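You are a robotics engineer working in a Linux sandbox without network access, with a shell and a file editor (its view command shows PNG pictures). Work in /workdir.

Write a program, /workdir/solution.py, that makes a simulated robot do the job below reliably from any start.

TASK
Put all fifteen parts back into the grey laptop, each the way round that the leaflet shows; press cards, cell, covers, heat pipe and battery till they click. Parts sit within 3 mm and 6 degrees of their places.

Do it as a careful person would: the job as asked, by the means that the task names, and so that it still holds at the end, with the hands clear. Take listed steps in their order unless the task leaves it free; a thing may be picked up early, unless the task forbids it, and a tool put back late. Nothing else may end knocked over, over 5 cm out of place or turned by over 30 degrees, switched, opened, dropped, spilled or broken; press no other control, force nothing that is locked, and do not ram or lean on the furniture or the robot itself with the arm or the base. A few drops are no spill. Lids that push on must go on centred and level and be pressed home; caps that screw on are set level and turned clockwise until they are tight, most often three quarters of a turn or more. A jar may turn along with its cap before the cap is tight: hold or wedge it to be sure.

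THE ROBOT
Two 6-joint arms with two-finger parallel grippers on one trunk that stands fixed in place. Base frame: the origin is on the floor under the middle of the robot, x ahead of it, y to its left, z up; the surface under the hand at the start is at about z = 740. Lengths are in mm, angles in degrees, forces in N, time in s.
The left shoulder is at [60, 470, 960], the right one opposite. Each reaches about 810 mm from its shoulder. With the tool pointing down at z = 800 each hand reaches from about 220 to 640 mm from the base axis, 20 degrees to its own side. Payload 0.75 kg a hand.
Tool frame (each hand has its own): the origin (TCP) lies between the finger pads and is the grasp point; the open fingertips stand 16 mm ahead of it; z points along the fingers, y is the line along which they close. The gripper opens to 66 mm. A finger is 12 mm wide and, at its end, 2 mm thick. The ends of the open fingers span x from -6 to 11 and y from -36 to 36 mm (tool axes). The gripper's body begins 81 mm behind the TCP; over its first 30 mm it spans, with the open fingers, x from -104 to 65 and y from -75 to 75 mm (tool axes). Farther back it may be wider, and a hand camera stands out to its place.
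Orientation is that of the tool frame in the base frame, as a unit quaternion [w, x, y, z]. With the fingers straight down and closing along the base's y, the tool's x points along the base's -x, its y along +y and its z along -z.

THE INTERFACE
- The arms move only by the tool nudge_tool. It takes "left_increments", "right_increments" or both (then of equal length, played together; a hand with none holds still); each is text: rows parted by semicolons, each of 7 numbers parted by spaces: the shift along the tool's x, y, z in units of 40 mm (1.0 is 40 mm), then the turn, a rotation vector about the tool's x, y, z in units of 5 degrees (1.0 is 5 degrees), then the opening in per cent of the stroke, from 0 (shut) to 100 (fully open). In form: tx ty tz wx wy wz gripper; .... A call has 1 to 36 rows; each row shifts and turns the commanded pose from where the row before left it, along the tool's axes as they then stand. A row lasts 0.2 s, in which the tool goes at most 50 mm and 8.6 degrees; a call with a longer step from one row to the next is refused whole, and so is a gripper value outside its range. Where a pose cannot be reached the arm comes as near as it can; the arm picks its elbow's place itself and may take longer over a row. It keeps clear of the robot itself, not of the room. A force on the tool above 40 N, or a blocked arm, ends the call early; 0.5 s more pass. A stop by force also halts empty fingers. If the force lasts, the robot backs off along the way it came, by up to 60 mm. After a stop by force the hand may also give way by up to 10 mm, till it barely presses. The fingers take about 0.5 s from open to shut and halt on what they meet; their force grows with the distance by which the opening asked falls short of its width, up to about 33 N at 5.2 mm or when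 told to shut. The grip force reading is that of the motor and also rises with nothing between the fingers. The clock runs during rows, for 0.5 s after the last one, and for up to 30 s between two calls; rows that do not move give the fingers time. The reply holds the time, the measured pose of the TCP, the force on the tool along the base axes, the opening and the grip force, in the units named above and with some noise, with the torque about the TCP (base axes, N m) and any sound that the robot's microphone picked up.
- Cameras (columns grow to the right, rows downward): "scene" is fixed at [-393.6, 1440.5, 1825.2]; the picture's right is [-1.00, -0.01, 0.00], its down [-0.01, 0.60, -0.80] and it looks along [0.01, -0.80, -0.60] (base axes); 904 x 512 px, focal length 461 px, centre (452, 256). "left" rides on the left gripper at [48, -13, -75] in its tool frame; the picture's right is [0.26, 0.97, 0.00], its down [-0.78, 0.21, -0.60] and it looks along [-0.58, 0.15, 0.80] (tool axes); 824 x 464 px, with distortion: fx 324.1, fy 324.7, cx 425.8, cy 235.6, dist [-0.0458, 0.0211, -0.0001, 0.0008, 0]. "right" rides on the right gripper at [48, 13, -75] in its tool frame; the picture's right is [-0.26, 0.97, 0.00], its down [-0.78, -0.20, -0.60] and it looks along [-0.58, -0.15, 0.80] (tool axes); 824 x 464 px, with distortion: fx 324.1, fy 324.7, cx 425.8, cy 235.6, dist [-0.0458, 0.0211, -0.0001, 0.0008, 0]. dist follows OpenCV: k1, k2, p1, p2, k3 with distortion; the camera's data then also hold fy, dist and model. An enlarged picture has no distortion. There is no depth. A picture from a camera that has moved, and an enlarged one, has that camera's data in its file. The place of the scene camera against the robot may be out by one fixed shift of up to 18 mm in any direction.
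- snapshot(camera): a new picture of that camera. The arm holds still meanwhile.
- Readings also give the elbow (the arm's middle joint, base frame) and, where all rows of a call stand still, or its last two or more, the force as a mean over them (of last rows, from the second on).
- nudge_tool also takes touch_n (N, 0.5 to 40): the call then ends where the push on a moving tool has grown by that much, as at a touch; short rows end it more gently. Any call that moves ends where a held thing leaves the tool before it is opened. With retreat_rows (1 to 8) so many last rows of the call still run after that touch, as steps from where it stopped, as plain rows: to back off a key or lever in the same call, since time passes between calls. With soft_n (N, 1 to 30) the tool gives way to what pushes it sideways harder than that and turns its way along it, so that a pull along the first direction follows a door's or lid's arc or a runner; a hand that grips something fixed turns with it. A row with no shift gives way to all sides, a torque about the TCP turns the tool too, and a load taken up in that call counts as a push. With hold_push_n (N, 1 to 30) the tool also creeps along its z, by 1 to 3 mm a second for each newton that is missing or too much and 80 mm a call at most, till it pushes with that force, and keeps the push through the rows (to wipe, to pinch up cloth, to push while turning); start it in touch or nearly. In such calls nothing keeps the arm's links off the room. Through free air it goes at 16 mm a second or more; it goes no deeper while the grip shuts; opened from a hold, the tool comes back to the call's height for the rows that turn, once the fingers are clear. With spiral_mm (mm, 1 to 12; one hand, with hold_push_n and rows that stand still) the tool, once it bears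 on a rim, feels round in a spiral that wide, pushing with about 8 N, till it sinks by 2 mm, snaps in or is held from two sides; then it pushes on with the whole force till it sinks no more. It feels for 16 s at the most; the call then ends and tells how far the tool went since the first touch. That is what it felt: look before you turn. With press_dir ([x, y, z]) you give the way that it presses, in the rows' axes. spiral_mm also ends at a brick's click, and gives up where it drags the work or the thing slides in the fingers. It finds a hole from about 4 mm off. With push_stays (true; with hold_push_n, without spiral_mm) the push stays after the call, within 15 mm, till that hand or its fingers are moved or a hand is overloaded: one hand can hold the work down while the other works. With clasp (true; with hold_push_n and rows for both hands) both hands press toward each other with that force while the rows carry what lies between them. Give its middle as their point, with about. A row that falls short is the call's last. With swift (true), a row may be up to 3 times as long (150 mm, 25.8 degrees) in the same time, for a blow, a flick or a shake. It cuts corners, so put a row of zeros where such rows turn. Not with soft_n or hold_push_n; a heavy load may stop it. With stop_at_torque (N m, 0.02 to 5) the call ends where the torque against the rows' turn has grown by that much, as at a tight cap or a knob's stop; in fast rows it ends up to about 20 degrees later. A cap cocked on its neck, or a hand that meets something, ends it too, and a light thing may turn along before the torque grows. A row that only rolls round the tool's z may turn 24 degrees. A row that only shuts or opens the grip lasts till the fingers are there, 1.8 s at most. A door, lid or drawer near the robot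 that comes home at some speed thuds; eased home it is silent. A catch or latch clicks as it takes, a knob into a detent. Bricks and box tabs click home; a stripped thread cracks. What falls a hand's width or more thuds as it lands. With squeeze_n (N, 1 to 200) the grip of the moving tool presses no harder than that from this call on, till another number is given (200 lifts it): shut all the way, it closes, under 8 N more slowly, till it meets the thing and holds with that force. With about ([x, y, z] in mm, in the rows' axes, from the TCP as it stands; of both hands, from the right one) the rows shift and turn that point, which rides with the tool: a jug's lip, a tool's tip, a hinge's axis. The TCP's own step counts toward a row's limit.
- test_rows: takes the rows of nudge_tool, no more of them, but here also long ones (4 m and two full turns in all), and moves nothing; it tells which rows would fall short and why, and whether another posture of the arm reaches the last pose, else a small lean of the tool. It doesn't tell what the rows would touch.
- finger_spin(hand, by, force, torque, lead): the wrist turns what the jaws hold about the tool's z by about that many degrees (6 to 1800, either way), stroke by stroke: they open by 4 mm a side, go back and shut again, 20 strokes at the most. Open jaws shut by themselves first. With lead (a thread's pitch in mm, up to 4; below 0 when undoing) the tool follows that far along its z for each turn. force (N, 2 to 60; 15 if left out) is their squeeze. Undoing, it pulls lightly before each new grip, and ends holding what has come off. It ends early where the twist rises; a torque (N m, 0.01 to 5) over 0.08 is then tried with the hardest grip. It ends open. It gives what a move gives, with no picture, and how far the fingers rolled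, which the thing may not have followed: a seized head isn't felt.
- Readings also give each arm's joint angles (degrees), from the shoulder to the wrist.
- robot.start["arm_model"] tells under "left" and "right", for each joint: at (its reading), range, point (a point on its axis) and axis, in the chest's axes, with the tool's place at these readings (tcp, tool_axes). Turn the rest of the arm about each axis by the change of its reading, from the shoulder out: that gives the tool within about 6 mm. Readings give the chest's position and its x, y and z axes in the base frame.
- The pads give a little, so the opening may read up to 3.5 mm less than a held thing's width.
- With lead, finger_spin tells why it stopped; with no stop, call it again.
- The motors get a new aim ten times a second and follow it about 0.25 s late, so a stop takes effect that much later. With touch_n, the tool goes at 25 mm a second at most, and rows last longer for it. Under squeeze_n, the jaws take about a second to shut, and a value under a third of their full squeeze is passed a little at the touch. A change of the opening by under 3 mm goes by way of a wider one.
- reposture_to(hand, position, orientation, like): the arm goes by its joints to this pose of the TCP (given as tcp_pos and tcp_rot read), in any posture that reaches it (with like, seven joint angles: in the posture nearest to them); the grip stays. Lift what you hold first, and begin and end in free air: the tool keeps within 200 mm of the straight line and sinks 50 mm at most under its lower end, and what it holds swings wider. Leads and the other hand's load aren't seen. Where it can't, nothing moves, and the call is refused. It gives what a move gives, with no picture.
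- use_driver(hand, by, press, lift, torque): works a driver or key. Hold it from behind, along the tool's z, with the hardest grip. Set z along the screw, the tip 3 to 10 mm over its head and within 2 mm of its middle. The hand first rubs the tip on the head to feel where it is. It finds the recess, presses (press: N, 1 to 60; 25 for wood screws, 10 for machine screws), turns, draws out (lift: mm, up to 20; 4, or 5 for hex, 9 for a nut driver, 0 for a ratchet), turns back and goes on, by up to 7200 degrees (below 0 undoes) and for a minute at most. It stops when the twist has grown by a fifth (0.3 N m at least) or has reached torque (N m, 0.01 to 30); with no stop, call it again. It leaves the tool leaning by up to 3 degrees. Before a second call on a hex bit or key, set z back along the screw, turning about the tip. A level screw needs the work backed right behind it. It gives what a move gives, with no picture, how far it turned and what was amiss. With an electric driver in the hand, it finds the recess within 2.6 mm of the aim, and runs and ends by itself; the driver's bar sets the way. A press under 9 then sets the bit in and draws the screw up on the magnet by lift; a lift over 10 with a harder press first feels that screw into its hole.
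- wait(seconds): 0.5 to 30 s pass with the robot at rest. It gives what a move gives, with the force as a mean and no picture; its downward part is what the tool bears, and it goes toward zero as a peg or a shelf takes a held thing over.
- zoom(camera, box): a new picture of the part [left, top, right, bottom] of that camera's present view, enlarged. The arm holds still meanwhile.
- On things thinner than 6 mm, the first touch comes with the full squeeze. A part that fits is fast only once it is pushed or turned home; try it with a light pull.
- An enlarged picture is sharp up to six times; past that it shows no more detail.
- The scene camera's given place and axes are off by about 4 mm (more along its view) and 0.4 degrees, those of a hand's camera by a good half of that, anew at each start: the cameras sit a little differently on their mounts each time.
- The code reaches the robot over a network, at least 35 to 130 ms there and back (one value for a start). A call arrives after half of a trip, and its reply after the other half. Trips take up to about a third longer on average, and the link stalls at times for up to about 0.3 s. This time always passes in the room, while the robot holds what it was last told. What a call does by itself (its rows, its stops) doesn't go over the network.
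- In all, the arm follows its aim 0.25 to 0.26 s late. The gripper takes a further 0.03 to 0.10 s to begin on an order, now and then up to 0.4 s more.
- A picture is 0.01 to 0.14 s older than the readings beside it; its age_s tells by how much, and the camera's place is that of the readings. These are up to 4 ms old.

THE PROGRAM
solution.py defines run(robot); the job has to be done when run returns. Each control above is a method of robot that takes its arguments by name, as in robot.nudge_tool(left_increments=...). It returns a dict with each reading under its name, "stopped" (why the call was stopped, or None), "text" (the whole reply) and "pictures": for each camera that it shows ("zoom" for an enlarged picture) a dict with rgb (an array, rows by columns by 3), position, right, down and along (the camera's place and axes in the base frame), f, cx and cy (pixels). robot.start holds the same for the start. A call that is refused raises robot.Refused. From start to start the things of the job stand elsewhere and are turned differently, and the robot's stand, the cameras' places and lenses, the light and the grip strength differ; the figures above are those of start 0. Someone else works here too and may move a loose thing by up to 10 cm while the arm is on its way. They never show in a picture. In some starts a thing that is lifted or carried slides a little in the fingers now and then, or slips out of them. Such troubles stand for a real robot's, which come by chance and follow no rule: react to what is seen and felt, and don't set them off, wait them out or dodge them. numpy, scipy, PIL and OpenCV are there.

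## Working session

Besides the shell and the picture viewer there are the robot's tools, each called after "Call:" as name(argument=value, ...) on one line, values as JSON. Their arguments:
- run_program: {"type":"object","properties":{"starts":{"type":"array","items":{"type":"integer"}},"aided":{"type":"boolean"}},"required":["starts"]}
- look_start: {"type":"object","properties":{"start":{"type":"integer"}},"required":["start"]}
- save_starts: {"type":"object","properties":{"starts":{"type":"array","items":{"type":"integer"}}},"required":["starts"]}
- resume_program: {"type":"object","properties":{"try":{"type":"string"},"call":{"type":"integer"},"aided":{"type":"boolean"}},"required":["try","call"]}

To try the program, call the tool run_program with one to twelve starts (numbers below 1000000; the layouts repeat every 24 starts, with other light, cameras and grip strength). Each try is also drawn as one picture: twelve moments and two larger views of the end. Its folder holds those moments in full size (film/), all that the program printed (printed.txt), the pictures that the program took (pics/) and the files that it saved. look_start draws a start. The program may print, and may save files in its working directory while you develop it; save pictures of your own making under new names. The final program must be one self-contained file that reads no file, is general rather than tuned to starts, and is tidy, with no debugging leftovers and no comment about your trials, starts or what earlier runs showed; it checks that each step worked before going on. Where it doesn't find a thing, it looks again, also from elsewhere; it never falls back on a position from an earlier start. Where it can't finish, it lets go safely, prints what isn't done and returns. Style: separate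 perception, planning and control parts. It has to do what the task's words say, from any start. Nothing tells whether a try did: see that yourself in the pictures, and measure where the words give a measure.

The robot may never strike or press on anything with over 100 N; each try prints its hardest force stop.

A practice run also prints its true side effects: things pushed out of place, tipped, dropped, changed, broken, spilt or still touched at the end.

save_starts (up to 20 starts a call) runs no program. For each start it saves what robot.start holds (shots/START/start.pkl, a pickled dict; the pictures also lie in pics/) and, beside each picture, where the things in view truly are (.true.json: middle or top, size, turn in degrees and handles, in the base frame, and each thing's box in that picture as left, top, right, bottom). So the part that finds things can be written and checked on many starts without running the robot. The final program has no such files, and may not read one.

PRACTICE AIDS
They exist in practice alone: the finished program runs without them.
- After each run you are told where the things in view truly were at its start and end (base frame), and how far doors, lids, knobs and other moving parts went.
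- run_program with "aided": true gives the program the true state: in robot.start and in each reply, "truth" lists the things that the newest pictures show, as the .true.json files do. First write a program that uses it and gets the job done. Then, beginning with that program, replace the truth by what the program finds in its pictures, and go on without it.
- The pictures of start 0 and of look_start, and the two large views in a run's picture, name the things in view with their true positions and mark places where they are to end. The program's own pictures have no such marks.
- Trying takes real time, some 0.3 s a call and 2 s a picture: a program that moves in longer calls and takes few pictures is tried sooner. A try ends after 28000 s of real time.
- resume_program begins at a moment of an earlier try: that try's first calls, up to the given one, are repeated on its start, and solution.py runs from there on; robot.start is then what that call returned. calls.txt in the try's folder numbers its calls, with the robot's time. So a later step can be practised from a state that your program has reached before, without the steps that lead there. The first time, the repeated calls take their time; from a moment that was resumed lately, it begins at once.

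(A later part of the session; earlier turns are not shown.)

```bash
cd /workdir && wc -l src/*.py && cat src/00_head.py src/10_models.py
```

```text
   78 src/00_head.py
  183 src/10_models.py
   49 src/20_kin.py
  262 src/30_vision.py
   69 src/35_calib.py
  215 src/40_scene.py
  160 src/50_plan.py
  313 src/55_grasp.py
  171 src/60_control.py
  456 src/70_job.py
 1956 total
"""Refit the fifteen parts of an opened laptop with a two-armed robot.

Layout: geometry, models, perception, planning, control, the job.
Lengths are in mm and angles in degrees. A pose is a 4x4 matrix; a_b maps frame b into frame a.
"""
import contextlib
import functools
import itertools
import math
from dataclasses import dataclass, replace

import cv2
import numpy as np
import scipy.fft
from scipy.optimize import least_squares
from scipy.spatial.transform import Rotation
from scipy.stats import qmc


class Trouble(Exception):
    """A step did not work out."""


# ---------------------------------------------------------------- geometry

def pose(position=(0, 0, 0), rotation=None):
    matrix = np.eye(4)
    matrix[:3, 3] = position
    if rotation is not None:
        matrix[:3, :3] = rotation
    return matrix


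def shift(x=0.0, y=0.0, z=0.0):
    return pose((x, y, z))


def turn(x=0.0, y=0.0, z=0.0):
    """The pose that turns by the rotation vector (x, y, z)."""
    return pose(rotation=Rotation.from_rotvec([x, y, z], degrees=True).as_matrix())


def inv(a):
    return pose(-a[:3, :3].T @ a[:3, 3], a[:3, :3].T)


def apply(a, points):
    return np.asarray(points, float) @ a[:3, :3].T + a[:3, 3]


def apply_each(poses, points):
    """The points as moved by one pose, or by each of many."""
    return points @ poses[..., :3, :3].swapaxes(-1, -2) + poses[..., None, :3, 3]


def rotvec(a):
    return Rotation.from_matrix(a[:3, :3]).as_rotvec(degrees=True)


def yaw_of(a):
    return np.degrees(np.arctan2(a[1, 0] - a[0, 1], a[0, 0] + a[1, 1]))


def tilt_of(a):
    return np.degrees(np.arccos(np.clip(a[2, 2], -1, 1)))


def levelled(a):
    return shift(*a[:3, 3]) @ turn(z=yaw_of(a))


def wrap(angle, period=360.0):
    return (angle + period / 2) % period - period / 2


def norm(vector):
    return float(np.linalg.norm(vector))


# ---------------------------------------------------------------- models

BLACK, GREY, PALE, WHITE = (44, 44, 46), (120, 122, 125), (178, 178, 174), (215, 215, 218)
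GOLD, ORANGE, RED, COPPER = (180, 155, 75), (205, 135, 48), (168, 58, 54), (182, 116, 74)
GREEN, DARK_GREEN, BLUE, NAVY = (56, 106, 71), (48, 77, 58), (35, 72, 124), (48, 78, 130)


@dataclass
class Prism:
    """An upright piece of one colour with a convex, anticlockwise outline."""
    outline: np.ndarray
    low: float
    high: float
    colour: tuple
    border: str = 'edge'    # or 'line' for a thin pale line round it, or None if it is not to be traced

    def corners(self):
        return np.vstack([np.c_[self.outline, np.full(len(self.outline), z)] for z in (self.high, self.low)])

    def moved(self, by):
        outline = apply(levelled(by), np.c_[self.outline, np.zeros(len(self.outline))])[:, :2]
        return Prism(outline, self.low + by[2, 3], self.high + by[2, 3], self.colour, self.border)


def block(x0, x1, y0, y1, low, high, colour, border='edge'):
    (x0, x1), (y0, y1) = sorted((x0, x1)), sorted((y0, y1))
    return Prism(np.array([[x0, y0], [x1, y0], [x1, y1], [x0, y1]], float), low, high, colour, border)


def disc(x, y, radius, low, high, colour, border='edge'):
    angles = np.linspace(0, 2 * np.pi, int(8 + 2 * radius), endpoint=False)
    return Prism(np.c_[x + radius * np.cos(angles), y + radius * np.sin(angles)], low, high, colour, border)


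def strip(line, width, low, high, colour):
    """The prisms of a band that follows a line of points."""
    line = np.array(line, float)
    steps = np.diff(line, axis=0)
    normals = steps[:, ::-1] * [-1, 1] / np.linalg.norm(steps, axis=1, keepdims=True)
    before, after = np.vstack([normals[:1], normals]), np.vstack([normals, normals[-1:]])
    out = width / 2 * (before + after) / (1 + (before * after).sum(1, keepdims=True))
    return [Prism(np.array([line[k] - out[k], line[k + 1] - out[k + 1], line[k + 1] + out[k + 1], line[k] + out[k]]),
                  low, high, colour) for k in range(len(steps))]


@dataclass
class Hold:
    """Two opposite sides by which a part can be gripped."""
    width: float
    span: float             # how far from their middle
    height: float           # of the fingertips over the part's foot
    heading: float = 0.0    # the direction in which the sides run
    middle: tuple = (0.0, 0.0)
    cost: float = 0.0
    rolls: bool = False     # whether it is a bar that rolls into line between the jaws


@dataclass(eq=False)
class Model:
    """A thing's shape in its own frame: x to the right and y away as it lies in the laptop, z up from its foot."""
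    name: str
    size: tuple
    prisms: list
    holds: tuple = ()
    period: float = 360.0    # the turn after which it looks the same; 0 if it is round
    repeat: tuple = ()       # the step by which a pattern on it repeats

    @property
    def radius(self):
        return math.hypot(*self.size[:2]) / 2


TOUCHPAD = Model('touchpad', (96, 54, 4), [
    block(-48, 48, -27, 27, 0, 2.4, DARK_GREEN), block(-28.6, 28.6, -21.5, 21.5, 2.4, 2.41, DARK_GREEN, 'line'),
    block(-11.2, 11.2, 14.8, 20, 2.4, 3.8, WHITE), block(-9.05, 9.05, 20, 27, 2.4, 3.7, ORANGE),
    block(-38.8, -30.45, -4.15, 4.15, 2.4, 3.2, BLACK)], [Hold(54, 28, -0.8)])
SPEAKER = Model('speaker', (24, 62, 10), [
    block(-11.8, 11.8, -31, 31, 0, 9.6, BLACK), block(-8.05, 8.05, -17.2, 17.2, 9.6, 10.6, GREY),
    *[disc(0, y, 4.25, 9.6, 10.7, (70, 108, 185)) for y in (-25.3, 25.3)]],
    [Hold(24, 12, 4, 90), Hold(62, 0, 4, cost=4)], 180)
FAN = Model('fan', (54, 54, 9), [
    Prism(np.array([[-20, -27], [20, -27], [25, -25], [27, -20], [27, 27], [-27, 27], [-27, -20], [-25, -25]], float),
          0, 8.8, BLACK),
    block(-25.15, 25.15, 21.5, 26.6, 8.8, 9, ORANGE), disc(0, -2.05, 19.45, 9, 9.1, BLACK, 'line'),
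    disc(0, -2.05, 9, 9.1, 9.2, (185, 198, 208))], [Hold(54, 0, 4), Hold(54, 0, 4, 90)])
MEMORY = Model('memory module', (70, 30, 4), [
    block(-35, 35, -15, 15, 0, 2.4, GREEN), block(-34.3, 34.3, 11.2, 15, 2.4, 2.5, GOLD),
    block(-31.2, -21.15, -11, 7.1, 2.4, 3.6, BLACK), block(-18.1, -8.05, -11, 7.1, 2.4, 3.6, BLACK),
    block(-4, 32.25, -11.05, 7, 3.8, 3.9, WHITE)], [Hold(30, 20, -1)])
PORT_BOARD = Model('port board', (44, 30, 8), [
    block(-22, 22, -15, 15, 0, 2.4, RED), block(-16.65, -7.65, -4.5, 4.5, 2.4, 3.4, BLACK),
    *[block(6.5, 21.4, s * 1.05, s * 13.95, 2.4, 8.1, (150, 150, 148)) for s in (-1, 1)]],
    [Hold(30, 6, -1), Hold(44, 0, -1, 90)])
WIRELESS = Model('wireless card', (30, 22, 4), [
    block(-15, 15, -11, 11, 0, 2.4, (190, 186, 172)), block(-12.25, 8.3, -9.3, 9.3, 2.4, 4.2, WHITE),
    block(11.15, 15, -10.1, 10.1, 2.4, 2.5, (182, 170, 125))], [Hold(22, 0, -1), Hold(30, 0, -1, 90)])
CELL = Model('clock cell', (20, 20, 3.2), [disc(0, 0, 10, 0, 3.2, (140, 141, 142))], [Hold(20, 0, -1)], 0)
DRIVE = Model('drive card', (80, 22, 4), [
    block(-40, 40, -11, 11, 0, 2.4, BLACK), block(-37.05, 15.2, -9.6, 9.6, 3.9, 4, WHITE),
    block(36.5, 40, -10.3, 10.3, 2.4, 2.5, GOLD)], [Hold(22, 10, -1, middle=(-4, 0))])
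SHIELD = Model('shield', (160, 40, 8), [
    block(-80, 80, -20, 20, 0, 8, PALE),
    *[disc(6.4 * k, y, 0.9, 8, 8.01, BLACK) for k in range(-11, 12) for y in (-10, 0, 10)]],
    [Hold(40, 50, 3)], 180, (6.4, 0))
SPREADER = Model('heat spreader', (66, 22, 5), [
    block(-33, 33, -11, 11, 0, 5, (10, 35, 80)),
    *[block(-33, 33, y - 1, y + 1, 5, 5.01, BLUE) for y in (-10, -5, 0, 5, 10)]], [Hold(22, 10, 0)], 180, (0, 5))
PIPE_LINE = [(30.2, 0), (40.2, 3), (66.7, 24), (77.7, 27.6), (146, 27.6)]
HEAT_PIPE = Model('heat pipe', (293, 52, 10), [
    block(-22, 22, -18, 18, 0, 3, COPPER),
    *strip([(-x, y) for x, y in PIPE_LINE[::-1]] + PIPE_LINE, 9.7, 4.6, 8.2, COPPER)],
    [Hold(36, 6, -0.8), Hold(10, 24, 3.2, cost=1, rolls=True)])
BATTERY = Model('battery', (196, 56, 9), [
    block(-98.4, 98.4, -28, 28, 0, 8.8, BLACK), block(-15.15, 15.15, 18.7, 27.8, 8.8, 9.3, RED),
    block(35.55, 89.65, -21.7, 9.25, 8.8, 8.9, (195, 197, 198))], [Hold(56, 0, 3)])

FLOOR, PAD = -2.3, 1.95
LAPTOP = Model('laptop', (340, 241, 20), [
    block(-165, 165, -112, 112, FLOOR, FLOOR, (190, 190, 200), None),
    block(-167.1, 167.1, -32.7, 34.5, FLOOR, 0, NAVY), block(-86.6, 86.6, 30, 109.3, FLOOR, 0, NAVY),
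    block(-48, 48, -97, -43, FLOOR, FLOOR + 0.1, (62, 62, 64)), block(-15, 15, -39.7, -33.7, FLOOR, 3.6, RED),
    block(-15, 15, 64, 90, 0, 0.5, (55, 135, 85)), block(-8.1, 8.1, 71.3, 82.6, 0.5, 1.1, (160, 162, 168)),
    block(-143, -66.6, -21.65, -9.7, 0, PAD, BLACK), block(-71.1, -66.75, -21.4, -9.9, PAD, PAD + 0.1, GOLD),
    block(33.3, 59.4, -21.65, -9.7, 0, PAD, BLACK), block(54.8, 59.1, -21.4, -9.9, PAD, PAD + 0.1, GOLD),
    disc(-14.1, -15.6, 8.15, 0, PAD, BLACK), block(122, 162, -19.6, 0.5, 0, PAD, BLACK),
    *[prism for s in (-1, 1) for prism in (
        disc(s * 121, 64.85, 18.9, FLOOR, FLOOR + 0.1, BLACK),
        block(s * 129, s * 145, -92, -52, FLOOR, FLOOR + 0.1, BLACK),
        block(s * 62.4, s * 96.9, -92.2, -45.9, FLOOR, 2.4, GREY),
        block(s * 6.35, s * 72.3, 18.65, 38.7, 0, PAD, BLACK),
        block(s * 9.1, s * 69.5, 38.7, 42.7, PAD, PAD + 0.1, GOLD))]],
    [Hold(4, 20, -0.5, middle=(x, -116.5)) for x in (-95, 95)])

LAPTOP_RIM = [block(-170, 170, s * 114.5, s * 119, FLOOR, 11, GREY) for s in (-1, 1)] + [
    block(s * 165, s * 170, -120, 120, FLOOR, 11, GREY) for s in (-1, 1)]
# The room to leave for the pen cup and the calendar that stand behind the laptop.
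NEIGHBOURS = [block(-440, -315, 300, 420, 0, 150, GREY),
              Prism(np.array([[323, 322], [461, 285], [492, 400], [354, 437]]), 0, 160, GREY)]


@dataclass(eq=False)
class Bay:
    """A part's place in the laptop."""
    model: Model
    seat: np.ndarray        # the pose of the part there, in the laptop's frame
    guides: list            # the posts that stand round it
    clicks: bool = True     # whether a catch takes the part


def corner_guides(x, y, half_x, half_y, length, top):
    return [block(x + a * (half_x - length), x + a * (half_x + 3), y + b * (half_y - length), y + b * (half_y + 3),
                  FLOOR, top, GREY) for a in (-1, 1) for b in (-1, 1)]


def cornered_bay(model, x, y, z, length, top, clicks=True):
    return Bay(model, shift(x, y, z), corner_guides(x, y, model.size[0] / 2, model.size[1] / 2, length, top), clicks)


BAYS = [    # in the leaflet's order
    cornered_bay(SPEAKER, -137, -72.4, FLOOR, 6, 1.6, False), cornered_bay(SPEAKER, 137, -72.4, FLOOR, 6, 1.6, False),
    cornered_bay(TOUCHPAD, 0, -70, FLOOR, 6, 1.6, False),
    cornered_bay(FAN, -121, 66.7, FLOOR, 13.5, 1.6, False), cornered_bay(FAN, 121, 66.7, FLOOR, 13.5, 1.6, False),
    cornered_bay(MEMORY, -39.3, 28.7, PAD, 4, 4.3), cornered_bay(MEMORY, 39.3, 28.7, PAD, 4, 4.3),
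    cornered_bay(PORT_BOARD, 142, -9.6, PAD, 3.5, 4.3),
    cornered_bay(WIRELESS, 46.35, -15.7, PAD, 3.5, 4.3),
    Bay(CELL, shift(-14.1, -15.6, PAD), corner_guides(-14.1, -15.6, 8.5, 6, 1, 4.3)),
    cornered_bay(DRIVE, -104.7, -15.7, PAD, 3.5, 4.3),
    cornered_bay(SHIELD, 0, 28.7, 0, 6, 4),
    Bay(SPREADER, shift(-108.7, -15.7, 6.7), corner_guides(-108.7, -15.7, 25, 12, 2, 9)),
    Bay(HEAT_PIPE, shift(0, 77, PAD), corner_guides(0, 77, 22, 18, 6, 4.5)),
    cornered_bay(BATTERY, 0, -70, 2.6, 9, 6.3)]

STROKE = 66.0
# One finger as two convex pieces, in the tool's frame with the gripper shut.
FINGER_BLADE = np.array([[9.1, 0, 15.1], [9.1, 1.55, 15.3], [-0.9, 0, 15.1], [-0.9, 1.4, 15.3], [20.9, 4.9, -40.7],
                         [20.6, 23, -38.7], [-29.8, 7.4, -75], [-29, 24, -75], [20, 24, -75], [20, 8, -75]])
FINGER_ROOT = np.array([[x, y, z] for y in (6, 22.5) for x, z in
                        ((21, -41), (26.6, -45), (32.6, -51), (35, -59), (32.6, -67), (27.6, -77), (8, -77))])


def finger_pieces(gap, pieces=(FINGER_BLADE, FINGER_ROOT)):
    return [(piece + [0, gap / 2, 0]) * [1, side, 1] for piece in pieces for side in (-1, 1)]
```

```bash
cd /workdir && cat src/40_scene.py
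```

```text
# ---------------------------------------------------------------- perception: the scene

TABLE, BOARD, LAPTOP_LEVEL, PEDESTAL = 740.0, 745.0, 751.3, 752.0
WORKPLACE = (590, 330)    # how far to the side of the laptop, and before or behind it, a part of it may lie
TRUSTED = 0.55            # the share of its edges from which a thing counts as seen
LEANING = 5.0             # the tilt from which a part counts as leaning on something
LEAFLET_HALF, LEAFLET_RISE, LEAFLET_LEAN = 213.0, 257.0, 153.0


@dataclass(eq=False)
class Part:
    model: Model
    pose: np.ndarray
    inspected: bool = False    # whether it was tried in its bay as it lies now


def backing(model, sighting):
    """How well the edges in a picture bear out a sighting; not at all if too little of the part is in view."""
    return sighting.support * (sighting.length > 0.45 * min(sum(model.size[:2]), 150) and tilt_of(sighting.pose) < 50)


def trusted(model, sighting):
    if backing(model, sighting) < TRUSTED:
        raise Trouble(f'the {model.name} is not where it should be')
    return sighting.pose


def merit(view, model, sighting):
    """How well a sighting matches the model in shape and colour: a true one comes to 0.5 or more."""
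    return backing(model, sighting) - colour_error(view, model.prisms, sighting.pose)


def twin_turns(model):
    """The turns after which a part's outline looks the same though the part does not."""
    return np.arange(0, model.period or 1, 360 if model is HEAT_PIPE else 90 if model.size[0] == model.size[1] else 180)


def fit_part(view, model, guess, spread, reach):
    """Like fit; a pattern on the part can hold a fit some steps off, so the next steps are tried as well."""
    best = fit(view, model.prisms, guess, spread, reach)
    for way in (-1, 1) if model.repeat and best.support > 0.5 else ():
        step = shift(*np.multiply(way, model.repeat))
        while backing(model, other := fit(view, model.prisms, best.pose @ step, spread, 1.5)) > best.support + 0.015:
            best = other
    return best


def search(view, model, plane, extent, count):
    """The things on a plane that look most like a part, as (merit, sighting)."""
    turns, reach = twin_turns(model), float(np.clip(model.radius / 5, 4, 18))
    spread, found = (7, 7, 4, 3, 3, 5) if model.period else (3, 3, 3, 1, 1, 1), []
    for guess in candidates(view, model, plane, extent, model.period / len(turns) / 2, count):
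        sightings = [fit_part(view, model, guess, spread, reach)]
        if sightings[0].support > 0.3:
            sightings += [fit_part(view, model, guess @ turn(z=angle), spread, reach) for angle in turns[1:]]
            sightings += [fit_part(view, model, rough.pose, (4, 4, 4, 5, 5, 2), 5)
                          for rough in sightings if model.period and 0.45 < rough.support < 0.85]
        found.append(max(((merit(view, model, s), s) for s in sightings), key=lambda pair: pair[0]))
    return found


def sight(view, model, guess, doubt):
    """Measure a part that lies within about doubt (mm) of the guess and is seldom tilted from it."""
    def near(start, within):
        swing = min(5.0, 1 + np.degrees(within / model.radius))
        steady = fit_part(view, model, start, (within, within, min(within, 3), 0.7, 0.7, swing), 2.5 * within)
        if not model.period or steady.support > 0.93:
            return steady
        tilted = fit_part(view, model, steady.pose, (2, 2, 3, 5, 5, swing), 5)
        return tilted if backing(model, tilted) > backing(model, steady) + 0.06 else steady

    best = near(guess, doubt)
    if backing(model, best) < 0.8 and doubt > 2:
        others = [near(start, 2.5) for start in candidates(view, model, guess, (4 * doubt, 4 * doubt), 15, 2)]
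        best = max([best] + others, key=lambda sighting: backing(model, sighting) + 0.05 * (sighting is best))
    return best


def sight_held(view, model, held):
    """Measure a part in the hand, where it can only have slid and swung between the pads."""
    closing, best = np.abs(held[1, :3]), Sighting(view.tool @ held)
    for slide, swing in ((1.5, 2.0), (6.0, 10.0)):
        spread = (np.r_[slide - (slide - 0.7) * closing, 1.2 + swing * closing] if model.period
                  else (slide, 0.5, 1, 1, 1, 1))
        seen = fit_part(view, model, view.tool @ held, spread, 3 * slide)
        if backing(model, seen) > backing(model, best) + 0.1:
            best = seen
        if backing(model, best) > 0.8:
            break
    return best


def identify(view, model, guess):
    """The pose of a part near the guess, whichever way round it lies, or None."""
    sightings = [sight(view, model, guess @ turn(z=angle), 5) for angle in twin_turns(model)]
    value, best = max(((merit(view, model, s), s) for s in sightings), key=lambda pair: pair[0])
    return best.pose if value > 0.5 else None


def overlap(a, b):
    """Whether the middle of either part lies within the other."""
    return any((np.abs(apply(inv(one.pose), other.pose[:3, 3])[:2]) < np.array(one.model.size[:2]) / 2).all()
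               for one, other in ((a, b), (b, a)))


def find_laptop(view, around, prisms=LAPTOP.prisms, extent=(200, 200), swing=25, covers=()):
    model = Model('laptop', LAPTOP.size, prisms)
    guesses = candidates(view, model, around, extent, swing, 3) or [around]
    return max((fit(view, prisms, guess, (20, 20, 20, 5, 5, 5), 10, covers) for guess in guesses),
               key=lambda sighting: sighting.support)


def find_leaflet(views, world_laptop):
    """The pose of the middle of the leaflet's lower edge: a pale sheet that leans back behind the laptop."""
    across, up = np.linspace(-LEAFLET_HALF, LEAFLET_HALF, 20), np.linspace(20, 120, 8)
    slope = np.array([0, LEAFLET_LEAN, LEAFLET_RISE]) / math.hypot(LEAFLET_LEAN, LEAFLET_RISE)
    inside = [[x, 0, 0] + 8 * slope for x in across]
    outside = [[x, -12, 0] for x in across]
    for way, height in itertools.product((-1, 1), up):
        inside.append([way * (LEAFLET_HALF - 8), 0, 0] + height * slope)
        outside.append([way * (LEAFLET_HALF + 12), 0, 0] + height * slope)
    feet = np.array([[x, y, TABLE - LAPTOP_LEVEL] for x in range(-160, 161, 5) for y in range(150, 281, 5)])
    scores = np.zeros(len(feet))
    for view in views:
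        least, most = view.image.min(2), view.image.max(2)
        pale = np.where(view.hidden, np.nan, least / (most + 5) * np.minimum(least / 110, 1)).astype(np.float32)
        a, b = (sample(pale, view.pixels(world_laptop, feet[:, None] + points), beyond=(np.nan,))
                for points in (inside, outside))
        scores += np.nansum(a - b, axis=1)
    return world_laptop @ shift(*feet[cv2.blur(scores.reshape(65, -1), (3, 3)).argmax()])


class Scene:
    """What is known of the laptop, the parts in it and the parts that are still loose."""

    def __init__(self, laptop):
        self.laptop = laptop
        self.first_place = self.level
        self.leaflet = self.level @ shift(0, 175, TABLE - LAPTOP_LEVEL)
        self.loose, self.seated = [], {}    # seated: for each filled bay, the part's pose in the laptop's frame
        self.doubted = []                   # finds that could not be picked up

    def surroundings(self):
        """The corners of the blocks to keep clear of behind the laptop: its neighbours, and the leaflet in steps."""
        steps = [block(-LEAFLET_HALF - 6, LEAFLET_HALF + 6, share * LEAFLET_LEAN - 6, 200,
                       0, (share + 0.03) * LEAFLET_RISE, WHITE) for share in np.arange(0, 1, 0.03)]
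        return ([apply(self.first_place, prism.corners()) for prism in NEIGHBOURS]
                + [apply(self.leaflet, step.corners()) for step in steps])

    @property
    def level(self):
        """The laptop's pose on the level table; the measured one carries the errors of the arm that saw it."""
        return shift(*self.laptop[:2, 3], LAPTOP_LEVEL) @ turn(z=yaw_of(self.laptop))

    def settled(self, measured, least_tilt=LEANING):
        """A part's measured pose as it counts for planning."""
        if self.in_laptop(measured[:3, 3]):
            return self.level @ inv(self.laptop) @ measured
        lying = measured if tilt_of(measured) > least_tilt else levelled(measured)
        return pose([*measured[:2, 3], np.clip(measured[2, 3] + 2, TABLE, PEDESTAL)], lying[:3, :3])

    def laptop_prisms(self):
        return LAPTOP.prisms + [prism.moved(lying) for bay, lying in self.seated.items() for prism in bay.model.prisms]

    def missing(self, model):
        """How many parts of a kind are neither seated nor known to lie somewhere."""
        return (sum(bay.model is model and bay not in self.seated for bay in BAYS)
                - sum(part.model is model for part in self.loose))

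    def wanted(self):
        """The kinds of part that are missing."""
        return [model for model in dict.fromkeys(bay.model for bay in BAYS) if self.missing(model) > 0]

    def in_laptop(self, position):
        return (np.abs(apply(inv(self.laptop), position)[:2]) < np.array(LAPTOP.size[:2]) / 2).all()

    def covers(self):
        return [(part.model, part.pose) for part in self.loose if self.in_laptop(part.pose[:3, 3])]

    def track_laptop(self, view, covers):
        """Measure the laptop anew in a close picture."""
        seen = fit(view, self.laptop_prisms(), self.level, (3, 3, 2, 0.5, 0.5, 0.8), 9, covers + self.covers())
        unmoved = norm(seen.pose[:3, 3] - self.laptop[:3, 3]) < 3
        if seen.support < (0.75 * TRUSTED if unmoved else TRUSTED) or seen.length < 60:
            raise Trouble('the laptop is not where it should be')
        self.laptop = seen.pose

    def credit(self, part):
        """What a part's place adds to the merit of its sighting: the leaflet's pictures of parts are not to count."""
        u, v, _ = apply(inv(self.leaflet), part.pose[:3, 3])
        remote = (np.abs(apply(inv(self.laptop), part.pose[:3, 3])[:2]) > WORKPLACE).any()
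        if remote or (abs(u) < LEAFLET_HALF and v > 15):
            return -1.0
        return -0.07 * sum(other.model is part.model and overlap(part, other) for other in self.doubted)

    def discover(self, views, models, leniency=0.0):
        """Add the missing parts of these kinds that the pictures show; with leniency also those they only suggest."""
        found = []
        for view, model in itertools.product(views, models):
            eye, ahead = view.camera[:3, 3], view.camera[:3, :3] @ np.linalg.inv(view.lens) @ [412, 230, 1]
            middle = eye + ahead * (BOARD - eye[2]) / ahead[2]
            plane = shift(*middle[:2], BOARD + 2) @ turn(z=np.degrees(np.arctan2(view.camera[1, 0], view.camera[0, 0])))
            reach = np.minimum(norm(middle - eye) / view.lens[0, 0] * np.array([412, 260]), 450)
            for value, sighting in search(view, model, plane, reach, 2 + 2 * self.missing(model)):
                part = Part(model, self.settled(sighting.pose, 12))
                value += self.credit(part)
                least = (0.58 if model.period else 0.66) - leniency
                if value > least and sighting.length > 0.9 * sum(model.size[:2]):
                    found.append((value * sighting.length ** 0.25, part))
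        taken = [Part(bay.model, self.laptop @ lying) for bay, lying in self.seated.items()]
        for _, part in sorted(found, key=lambda pair: -pair[0]):
            if (self.missing(part.model) > 0 and not any(overlap(part, other) for other in self.loose)
                    and not any(overlap(part, other) and other.model is part.model for other in taken)):
                self.loose.append(part)
```

```bash
cd /workdir && cat src/70_job.py
```

```text
# ---------------------------------------------------------------- the job

TIP = FINGERTIP.mean(0)
ATTEMPTS, LANDINGS = 9, 5
HOVER, SINK = 4.5, 1.5     # how far above its guides a part is lined up, and how far below its seat it is sent
PRESSES = (6, 12, 17)      # N
# Where the cameras look, in the laptop's frame: to calibrate (u, v, distance, swing of the hand), to see what lies on
# an arm's side (u, v, heading), and in a close search (u, v).
MARKS = ((0, -110, 380, 180), (50, -30, 260, 90), (50, -30, 260, -90), (0, -30, 300, -40))
SWEEPS = ((220, 170, 180), (250, 0, 80), (420, 0, 80))
SPOTS = [(u, v) for u in range(-490, 491, 140) for v in (-150, 20, 190)]


def weighing(height, tilt, yaw):
    """Weights for Arm.creep: what an error in height (per mm) and in tilt and yaw (per degree) counts for."""
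    return np.diag([1, 1, height, tilt, tilt, yaw])


def corners_of(model):
    return np.vstack([prism.corners() for prism in model.prisms])


def beneath(bay):
    """The bays whose parts this one's covers."""
    upper = Part(bay.model, bay.seat)
    return [lower for lower in BAYS[:BAYS.index(bay)] if overlap(Part(lower.model, lower.seat), upper)]


def in_place(bay, lying, highest=2.2):
    """Whether a part lies in its bay; where there is a catch, only its click tells that the part is down."""
    aside, high, turned, tilt = deviation(bay.model, bay.seat, lying)
    return aside < 2.4 and turned < 4.5 and (bay.clicks or (high < highest and tilt < 3))


class Job:
    def __init__(self, robot):
        self.link = Link(robot)
        self.arms = {side: Arm(self.link, side) for side in ('right', 'left')}
        self.scene, self.busy = None, self.arms['left']
        self.begun = set()    # the bays that were tried

    # ---- getting about

    def travel(self, arm, end, load=()):
        """Take an arm to a posture, clear of what is known; load: points on what it holds, in the tool's frame."""
        if self.scene is None:
            return arm.go(end)
        points = np.vstack([*finger_pieces(arm.opening, [FINGERTIP]), *load])
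        arm.follow(route(arm.side, arm.joints, end, Relief(self.scene), points, 30.0 if load else 42.0))

    def travel_to(self, arm, tool, load=()):
        self.travel(arm, nearest_posture(arm.side, tool, inverse(arm.side, tool), TIP), load)

    def back_off(self, arm):
        """Lift the hand off whatever it is at."""
        for _ in range(3):
            try:
                if apply(arm.tool, TIP)[2] < PEDESTAL + 35:
                    arm.reach(shift(z=30) @ arm.tool, TIP, 8, free=not arm.halted)
                return arm.regain()
            except Trouble as trouble:
                print(f'backing off: {trouble}')

    def park(self, arm):
        outward = -SENSE[arm.side]
        self.travel(arm, viewpoint(arm.side, arm.mount, [400, outward * 520, LAPTOP_LEVEL], 330, -outward * 75))

    def use(self, side):
        """The arm of that side, once the other one is out of its way."""
        if self.busy is not self.arms[side]:
            self.park(self.busy)
        self.busy = self.arms[side]
        return self.busy

    # ---- looking round

    def overlook(self, side, target, distance, heading):
        """A wide picture of a place, or None if that arm cannot get there."""
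        for swerve in (0, 25, -25, 60, -60):
            q = viewpoint(side, self.arms[side].mount, target, distance, heading + swerve)
            if q is not None and (self.scene is None or Relief(self.scene).crowding(forward(side, q), STROKE) == 0):
                try:
                    self.travel(self.use(side), q)
                    return self.busy.look(WIDE_FRAME)
                except Trouble as trouble:
                    print(f'looking round: {trouble}')
                    self.back_off(self.busy)
        return None

    def look_at(self, spot, distance):
        """A wide picture of a place by the handier arm, or None if neither can get there."""
        sides = sorted(self.arms, key=lambda side: norm(spot - SHOULDER[side]) - 150 * (side == self.busy.side))
        return next(filter(None, (self.overlook(side, spot, distance, SENSE[side] * 85) for side in sides)), None)

    def survey(self):
        """Find the laptop, calibrate both arms on it, and find the leaflet and the parts."""
        for y in (40, -90, 170):
            view = self.overlook('right', [500, y, LAPTOP_LEVEL], 450, 165)
            if view and (first := find_laptop(view, shift(520, y, LAPTOP_LEVEL) @ turn(z=-90))).support > 0.6:
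                break
        else:
            raise Trouble('the laptop is not in sight')
        scene, marks, sweeps = Scene(first.pose), [view], []
        for side in self.arms:
            outward = -SENSE[side]
            for u, v, distance, swing in MARKS:
                target = apply(scene.level, [-outward * u, v, 0])
                marks.append(self.overlook(side, target, distance, bearing(side, target) + outward * swing))
            for u, v, heading in SWEEPS:
                sweeps.append(self.overlook(side, apply(scene.level, [-outward * u, v, 0]), 450, -outward * heading))
        marks, sweeps, self.scene = [view for view in marks if view], [view for view in sweeps if view], scene
        self.calibrate(marks, sweeps)
        scene.first_place, scene.leaflet = scene.level, find_leaflet(marks + sweeps, scene.laptop)
        scene.discover(marks, [HEAT_PIPE])
        scene.discover(sweeps, scene.wanted())
        self.seek(scene.wanted(), self.busy.tool[:3, 3])

    def calibrate(self, marks, others):
        for arm in self.arms.values():
            calibrate_mount(arm, [view for view in marks + others if view.arm is arm])
        sightings = []
        for view in marks:
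            view.locate()
            seen = find_laptop(view, self.scene.level, extent=(70, 70), swing=9)
            if seen.support > 0.6:
                sightings.append((view, inv(view.camera) @ seen.pose))
        self.scene.laptop, _ = calibrate_joints(list(self.arms.values()), sightings, self.scene.level)
        for view in marks + others:
            view.locate()

    def seek(self, models, near):
        """Look from closer at one place after another, the nearest first, till no part of these kinds is missing."""
        scene, views = self.scene, []
        spots = [np.r_[near[:2], BOARD]] + [apply(scene.level, [u, v, -5]) for u, v in SPOTS]
        for spot in sorted(spots, key=lambda spot: norm(spot[:2] - near[:2])):
            if set(models) & set(scene.wanted()) and (view := self.look_at(spot, 320)):
                scene.discover([view], scene.wanted())
                views.append(view)
        scene.discover(views, [model for model in scene.wanted() if model in models], leniency=0.17)

    def refind_laptop(self):
        """Look for the laptop from above, when it may have moved."""
        scene, side = self.scene, self.busy.side
        for u in (0, -90, 90):
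            target = apply(scene.level, [u, -20, 0])
            if view := self.overlook(side, target, 380, bearing(side, target) - SENSE[side] * 90):
                seen = find_laptop(view, scene.level, scene.laptop_prisms(), (130, 130), 30, scene.covers())
                if seen.support > TRUSTED:
                    scene.laptop = seen.pose
                    return

    def measure(self, arm, model, guess, doubt):
        """The pose of a part that lies below the hand."""
        return trusted(model, sight(arm.look(), model, guess, doubt))

    def check_hold(self, arm, model, held):
        """Measure the part in the hand and the laptop below it in one picture; returns how the part is held."""
        view = arm.look()
        found = trusted(model, sight_held(view, model, held))
        self.scene.track_laptop(view, [(model, found)])
        return inv(view.tool) @ found

    def inspect(self, view, part):
        """Measure a part that lies in the laptop; returns its pose in the laptop's frame."""
        scene = self.scene
        found = trusted(part.model, sight(view, part.model, scene.laptop @ inv(scene.level) @ part.pose, 2.5))
        scene.track_laptop(view, [(part.model, found)])
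        part.pose = scene.settled(found)
        return inv(scene.laptop) @ found

    # ---- handling a part

    def approach(self, errand, side, part_tool, opening):
        """Bring the open hand over the part and see how it lies; None if it has moved so as to call for a new plan."""
        scene, arm, part = self.scene, self.use(side), errand.part
        arm.opening = opening
        self.travel_to(arm, shift(z=40) @ errand.start @ part_tool)
        view = arm.look()
        lying = identify(view, part.model, part.pose)
        if lying is None:
            raise Trouble(f'the {part.model.name} is no longer where it was')
        if scene.in_laptop(lying[:3, 3]):
            with contextlib.suppress(Trouble):
                scene.track_laptop(view, [(part.model, lying)])
        aside, _, turned, tilt = deviation(part.model, part.pose, scene.settled(lying))
        part.pose = scene.settled(lying)
        return lying if aside < 14 and turned < 10 and tilt < 8 else None

    def grip(self, arm, model, lying, pick):
        """Come down round the part, take it and lift it; returns its pose in the tool's frame."""
        hold, part_tool = pick.grasp.hold, pick.part_tool
        above = shift(z=model.size[2] - hold.height + 5)
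        arm.reach(above @ lying @ part_tool, TIP)
        lying = self.measure(arm, model, lying, 2.5)
        arm.creep(above @ lying @ part_tool, TIP, weighing(0.25, 0.4, 0.3), 1.5)
        arm.reach(shift(z=0.7) @ lying @ part_tool, TIP, 5)
        lying = self.measure(arm, model, lying, 1.5)
        arm.creep(lying @ part_tool, TIP, weighing(2, 0.4, 0.3), 2.0, 3)
        if (sink := pose_error(arm.tool, lying @ part_tool, TIP)[2]) < -1.3:
            arm.rise(sink, free=False)
        miss = inv(arm.tool) @ lying @ part_tool
        held = shift(miss[0, 3], 0, miss[2, 3]) @ turn(y=rotvec(miss)[1]) @ inv(pick.grasp.part_tool())
        arm.set_opening(0, 4)
        if not arm.grips(hold):
            raise Trouble(f'the fingers missed the {model.name}')
        arm.reach(shift(z=22) @ arm.tool, TIP, 8)
        view = arm.look()
        seen = sight_held(view, model, held)
        return inv(view.tool) @ seen.pose if backing(model, seen) > TRUSTED else held

    def land(self, errand, arm, put, held):
        """Set the held part down, centring it a little above the guides or where the fingertips would touch."""
        scene, model, lever = self.scene, errand.model, math.radians(min(errand.model.radius, 80))
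        entry = max(post.high for post in errand.bay.guides) - errand.bay.seat[2, 3] - 0.8 if put.final else 2

        def standoff():
            return errand.standoff(put.standing @ inv(held), arm.gap + 1)

        def hovering():
            tool = scene.laptop @ shift(z=max(entry, standoff())) @ put.standing @ inv(held)
            return raised(arm.side, nearest_posture(arm.side, tool, arm.joints, held[:3, 3]), HOVER)

        def error():
            return inv(scene.laptop @ put.standing) @ arm.tool @ held

        arm.go(hovering(), 12)
        held = self.check_hold(arm, model, held)
        for attempt in range(LANDINGS):
            if attempt:
                arm.rise(entry + HOVER + SINK)
            weights = weighing(1, max(0.35 * lever, 0.11), lever)
            down = weights @ jacobian(arm.side, arm.joints, held[:3, 3])[:, 1]
            weights = (np.eye(6) - 0.8 * np.outer(down, down) / (down @ down)) @ weights
            arm.creep(forward(arm.side, hovering()), held[:3, 3], weights, 0.6, 8)
            arm.rise(max(standoff() - 2.5, 0) - error()[2, 3] - SINK, free=False)
            if self.link.latched:
                return
            held = self.check_hold(arm, model, held)
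            if np.abs(error()[:2, 3]).max() + lever * deviation(model, np.eye(4), error())[2] < 1.6 + 0.3 * attempt:
                return

    def let_go(self, arm, width):
        arm.set_opening(width + 5)
        arm.reach(shift(z=25) @ arm.tool, TIP, 8)

    def carry(self, errand, arm, held, width):
        """Bring the held part over its bay or a stopover; returns which, if any, and how the part is held by then."""
        model = errand.model
        for _ in range(3):
            puts = (errand.best_put(arm.side, shift(z=fall) @ inv(held), width) for fall in (0, 4))
            put = next((put for put in puts if put.cost < math.inf), None)
            if put is None:
                break
            above = shift(z=28) @ self.scene.laptop @ put.standing
            self.travel_to(arm, above @ inv(held), [apply(held, corners_of(model))])
            before, held = held, self.check_hold(arm, model, held)
            if norm(pose_error(before, held, np.zeros(3))) < 4:
                break
        return put, held

    def deliver(self, errand, arm, held, width, taken):
        """Set the held part down in its bay or at a stopover and return which; failing that, where it was taken."""
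        for _ in range(3):
            try:
                put, held = self.carry(errand, arm, held, width)
                if put is None:
                    break
                self.link.latched = False
                self.land(errand, arm, put, held)
                self.let_go(arm, width)
                return put
            except Trouble as trouble:
                if not arm.holds(width):
                    raise
                print(f'{errand.model.name}: {trouble}')
                self.back_off(arm)
        print(f'putting the {errand.model.name} back')
        self.travel_to(arm, shift(z=25) @ taken, [apply(held, corners_of(errand.model))])
        arm.reach(taken, TIP, 5, free=False)
        self.let_go(arm, width)
        return None

    def touch_down(self, arm, tool):
        """Set the shut fingertips on something, with the tool at this pose."""
        arm.opening = 0
        self.travel_to(arm, shift(z=25) @ tool)
        over = raised(arm.side, nearest_posture(arm.side, tool, arm.joints, TIP), 6)
        arm.go(over, 10)
        arm.creep(forward(arm.side, over), TIP, weighing(0.5, 0.1, 0.1), 1.5)
        arm.rise(tool[2, 3] - arm.tool[2, 3] - 2, free=False)

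    def press(self, errand, lying):
        """Press on a part in its bay, harder and harder till it clicks."""
        touch = best_touch(errand, self.busy)
        if touch.cost == math.inf:
            return
        arm = self.use(touch.side)
        try:
            self.touch_down(arm, self.scene.laptop @ lying @ touch.part_tool)
            for force in PRESSES:
                if not self.link.latched:
                    arm.lean(force, TIP)
            arm.lean(0, TIP, 0)
        except Trouble as trouble:
            print(f'pressing the {errand.model.name}: {trouble}')
        self.back_off(arm)
        arm.set_opening(STROKE)

    def drag(self, errand, touch):
        """Draw a part that is hard to grip where it lies a little way with the fingertips."""
        lying = self.approach(errand, touch.side, touch.part_tool, STROKE)
        if lying is not None:
            arm, part = self.busy, errand.part
            move = errand.way_home() if errand.near_home(20) else touch.move
            self.touch_down(arm, levelled(lying) @ touch.part_tool)
            arm.stroke(move[:3, 3], PRESSES[0], TIP)
            part.pose, part.inspected = move @ part.pose, False
            self.back_off(arm)

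    def draw_laptop_nearer(self):
        """Pinch the laptop's rim and draw it a little toward the robot if its far bays are hard to reach."""
        scene, rim = self.scene, LAPTOP.holds[0]
        for deeper in (0, 1.5, 3):
            haul = best_haul(scene)
            if haul is None:
                return
            try:
                arm = self.use(haul.side)
                arm.opening = jaws_for(rim) + 3
                for height in (40, 18):
                    self.travel_to(arm, shift(z=height) @ scene.laptop @ haul.part_tool)
                    scene.track_laptop(arm.look(), [])
                tool = shift(z=-deeper) @ scene.laptop @ haul.part_tool
                arm.creep(shift(z=18) @ tool, TIP, weighing(0.25, 0.4, 0.3), 1.5)
                arm.reach(tool, TIP, 5)
                arm.creep(tool, TIP, weighing(1, 0.3, 0.3), 2.0, 2)
                arm.set_opening(0, 4)
                if not arm.grips(rim):
                    raise Trouble('the fingers missed the rim')
                arm.haul(haul.move @ arm.tool, TIP)
            except Trouble as trouble:
                print(f'drawing the laptop nearer: {trouble}')
            self.free_hand(self.busy)
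            self.refind_laptop()

    # ---- one bay after another

    def seat(self, part, bay):
        """See how a part that was set down lies; in its bay it is pressed if need be and counted as seated."""
        scene, part.inspected = self.scene, True
        for presses_left in (2, 1, 0):
            lying = self.inspect(self.busy.look(), part)
            aside, _, turned, _ = deviation(part.model, bay.seat, lying)
            if self.link.latched or not (presses_left and bay.clicks and aside < 3 and turned < 6):
                break
            self.press(Errand(scene, part, bay), lying)
        if in_place(bay, lying) and (self.link.latched or not bay.clicks):
            scene.loose.remove(part)
            scene.seated[bay] = shift(*lying[:2, 3], bay.seat[2, 3]) @ turn(z=yaw_of(lying))

    def fetch(self, part, bay, tried, attempt):
        """Move a part one stage toward its bay, and seat it if it gets there."""
        scene, errand = self.scene, Errand(self.scene, part, bay)
        if not part.inspected and errand.near_home(5) and (touch := best_touch(errand, self.busy)).cost < math.inf:
            if self.approach(errand, touch.side, touch.part_tool, STROKE) is not None:
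                self.seat(part, bay)
            return
        pick = errand.best_pick(tried)
        if errand.badly_placed(pick, 14 + 3 * attempt) and (touch := best_drag(errand, self.busy)):
            return self.drag(errand, touch)
        if pick.side is None:
            raise Trouble(f'the {part.model.name} or its bay is out of reach')
        lying = self.approach(errand, pick.side, pick.part_tool, errand.widest_jaws(pick))
        if lying is None or Errand(scene, part, bay).crowding(pick) > errand.crowding(pick) + 5:
            return
        tried.append(pick)
        held = self.grip(self.busy, part.model, lying, pick)
        scene.loose.remove(part)
        put = self.deliver(errand, self.busy, held, pick.grasp.hold.width, lying @ pick.part_tool)
        scene.loose.append(part)
        if put is None:
            part.pose = part.pose @ pick.part_tool @ inv(pick.grasp.part_tool())
            return self.refind_laptop()
        part.pose = scene.level @ put.lying
        self.seat(part, bay)

    def refit(self, bay):
        """Try to fill a bay."""
        scene, tried, near = self.scene, [], self.scene.laptop[:3, 3]
        self.link.latched, scene.doubted = False, []
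        self.begun.add(bay)
        for attempt in range(ATTEMPTS):
            if bay in scene.seated:
                return
            self.seek([bay.model], near)
            parts = [part for part in scene.loose if part.model is bay.model]
            if not parts:
                return print(f'no {bay.model.name} is in sight')
            part = max(parts, key=lambda part: 1e3 * scene.in_laptop(part.pose[:3, 3])
                       + np.sign(bay.seat[0, 3]) * apply(inv(scene.laptop), part.pose[:3, 3])[0])
            try:
                self.fetch(part, bay, tried, attempt)
            except Trouble as trouble:
                print(f'{bay.model.name}: {trouble}')
                near = part.pose[:3, 3] if part in scene.loose else apply(self.busy.tool, TIP)
                scene.doubted += [other for other in scene.loose if other is part]
                scene.loose = [other for other in scene.loose if other is not part]
                self.free_hand(self.busy)

    def free_hand(self, arm):
        if arm.opening == 0:
            with contextlib.suppress(Trouble):
                arm.set_opening(arm.gap + 8)
        self.back_off(arm)
        arm.opening = STROKE

    def recheck(self, bay):
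        """Look once more at a seated part that is neither latched nor covered, and put it right if it has shifted."""
        scene = self.scene
        if bay not in scene.seated or bay.clicks or any(bay in beneath(upper) for upper in self.begun):
            return
        part = Part(bay.model, scene.level @ scene.seated[bay])
        view = self.look_at(part.pose[:3, 3], 200)
        with contextlib.suppress(Trouble):
            if view is None or in_place(bay, self.inspect(view, part), 3.3):
                return
        print(f'the {bay.model.name} seems to have shifted')
        del scene.seated[bay]
        scene.loose.append(part)
        self.refit(bay)

    def refit_all(self):
        """Fill the bays in their order, none before those beneath it; what is left gets a second turn."""
        for bay in BAYS * 2:
            for other in beneath(bay) + [bay]:
                self.recheck(other)
            if all(lower in self.scene.seated for lower in beneath(bay)):
                self.refit(bay)


def run(robot):
    job = Job(robot)
    try:
        job.survey()
        job.draw_laptop_nearer()
        job.refit_all()
    except Trouble as trouble:
        print(f'giving up: {trouble}')
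    try:
        job.free_hand(job.busy)
        job.park(job.busy)
    except Trouble as trouble:
        print(f'withdrawing: {trouble}')
    left = [bay.model.name for bay in BAYS if job.scene is None or bay not in job.scene.seated]
    print('not fitted: ' + ', '.join(left) if left else 'all fifteen parts are fitted')
```

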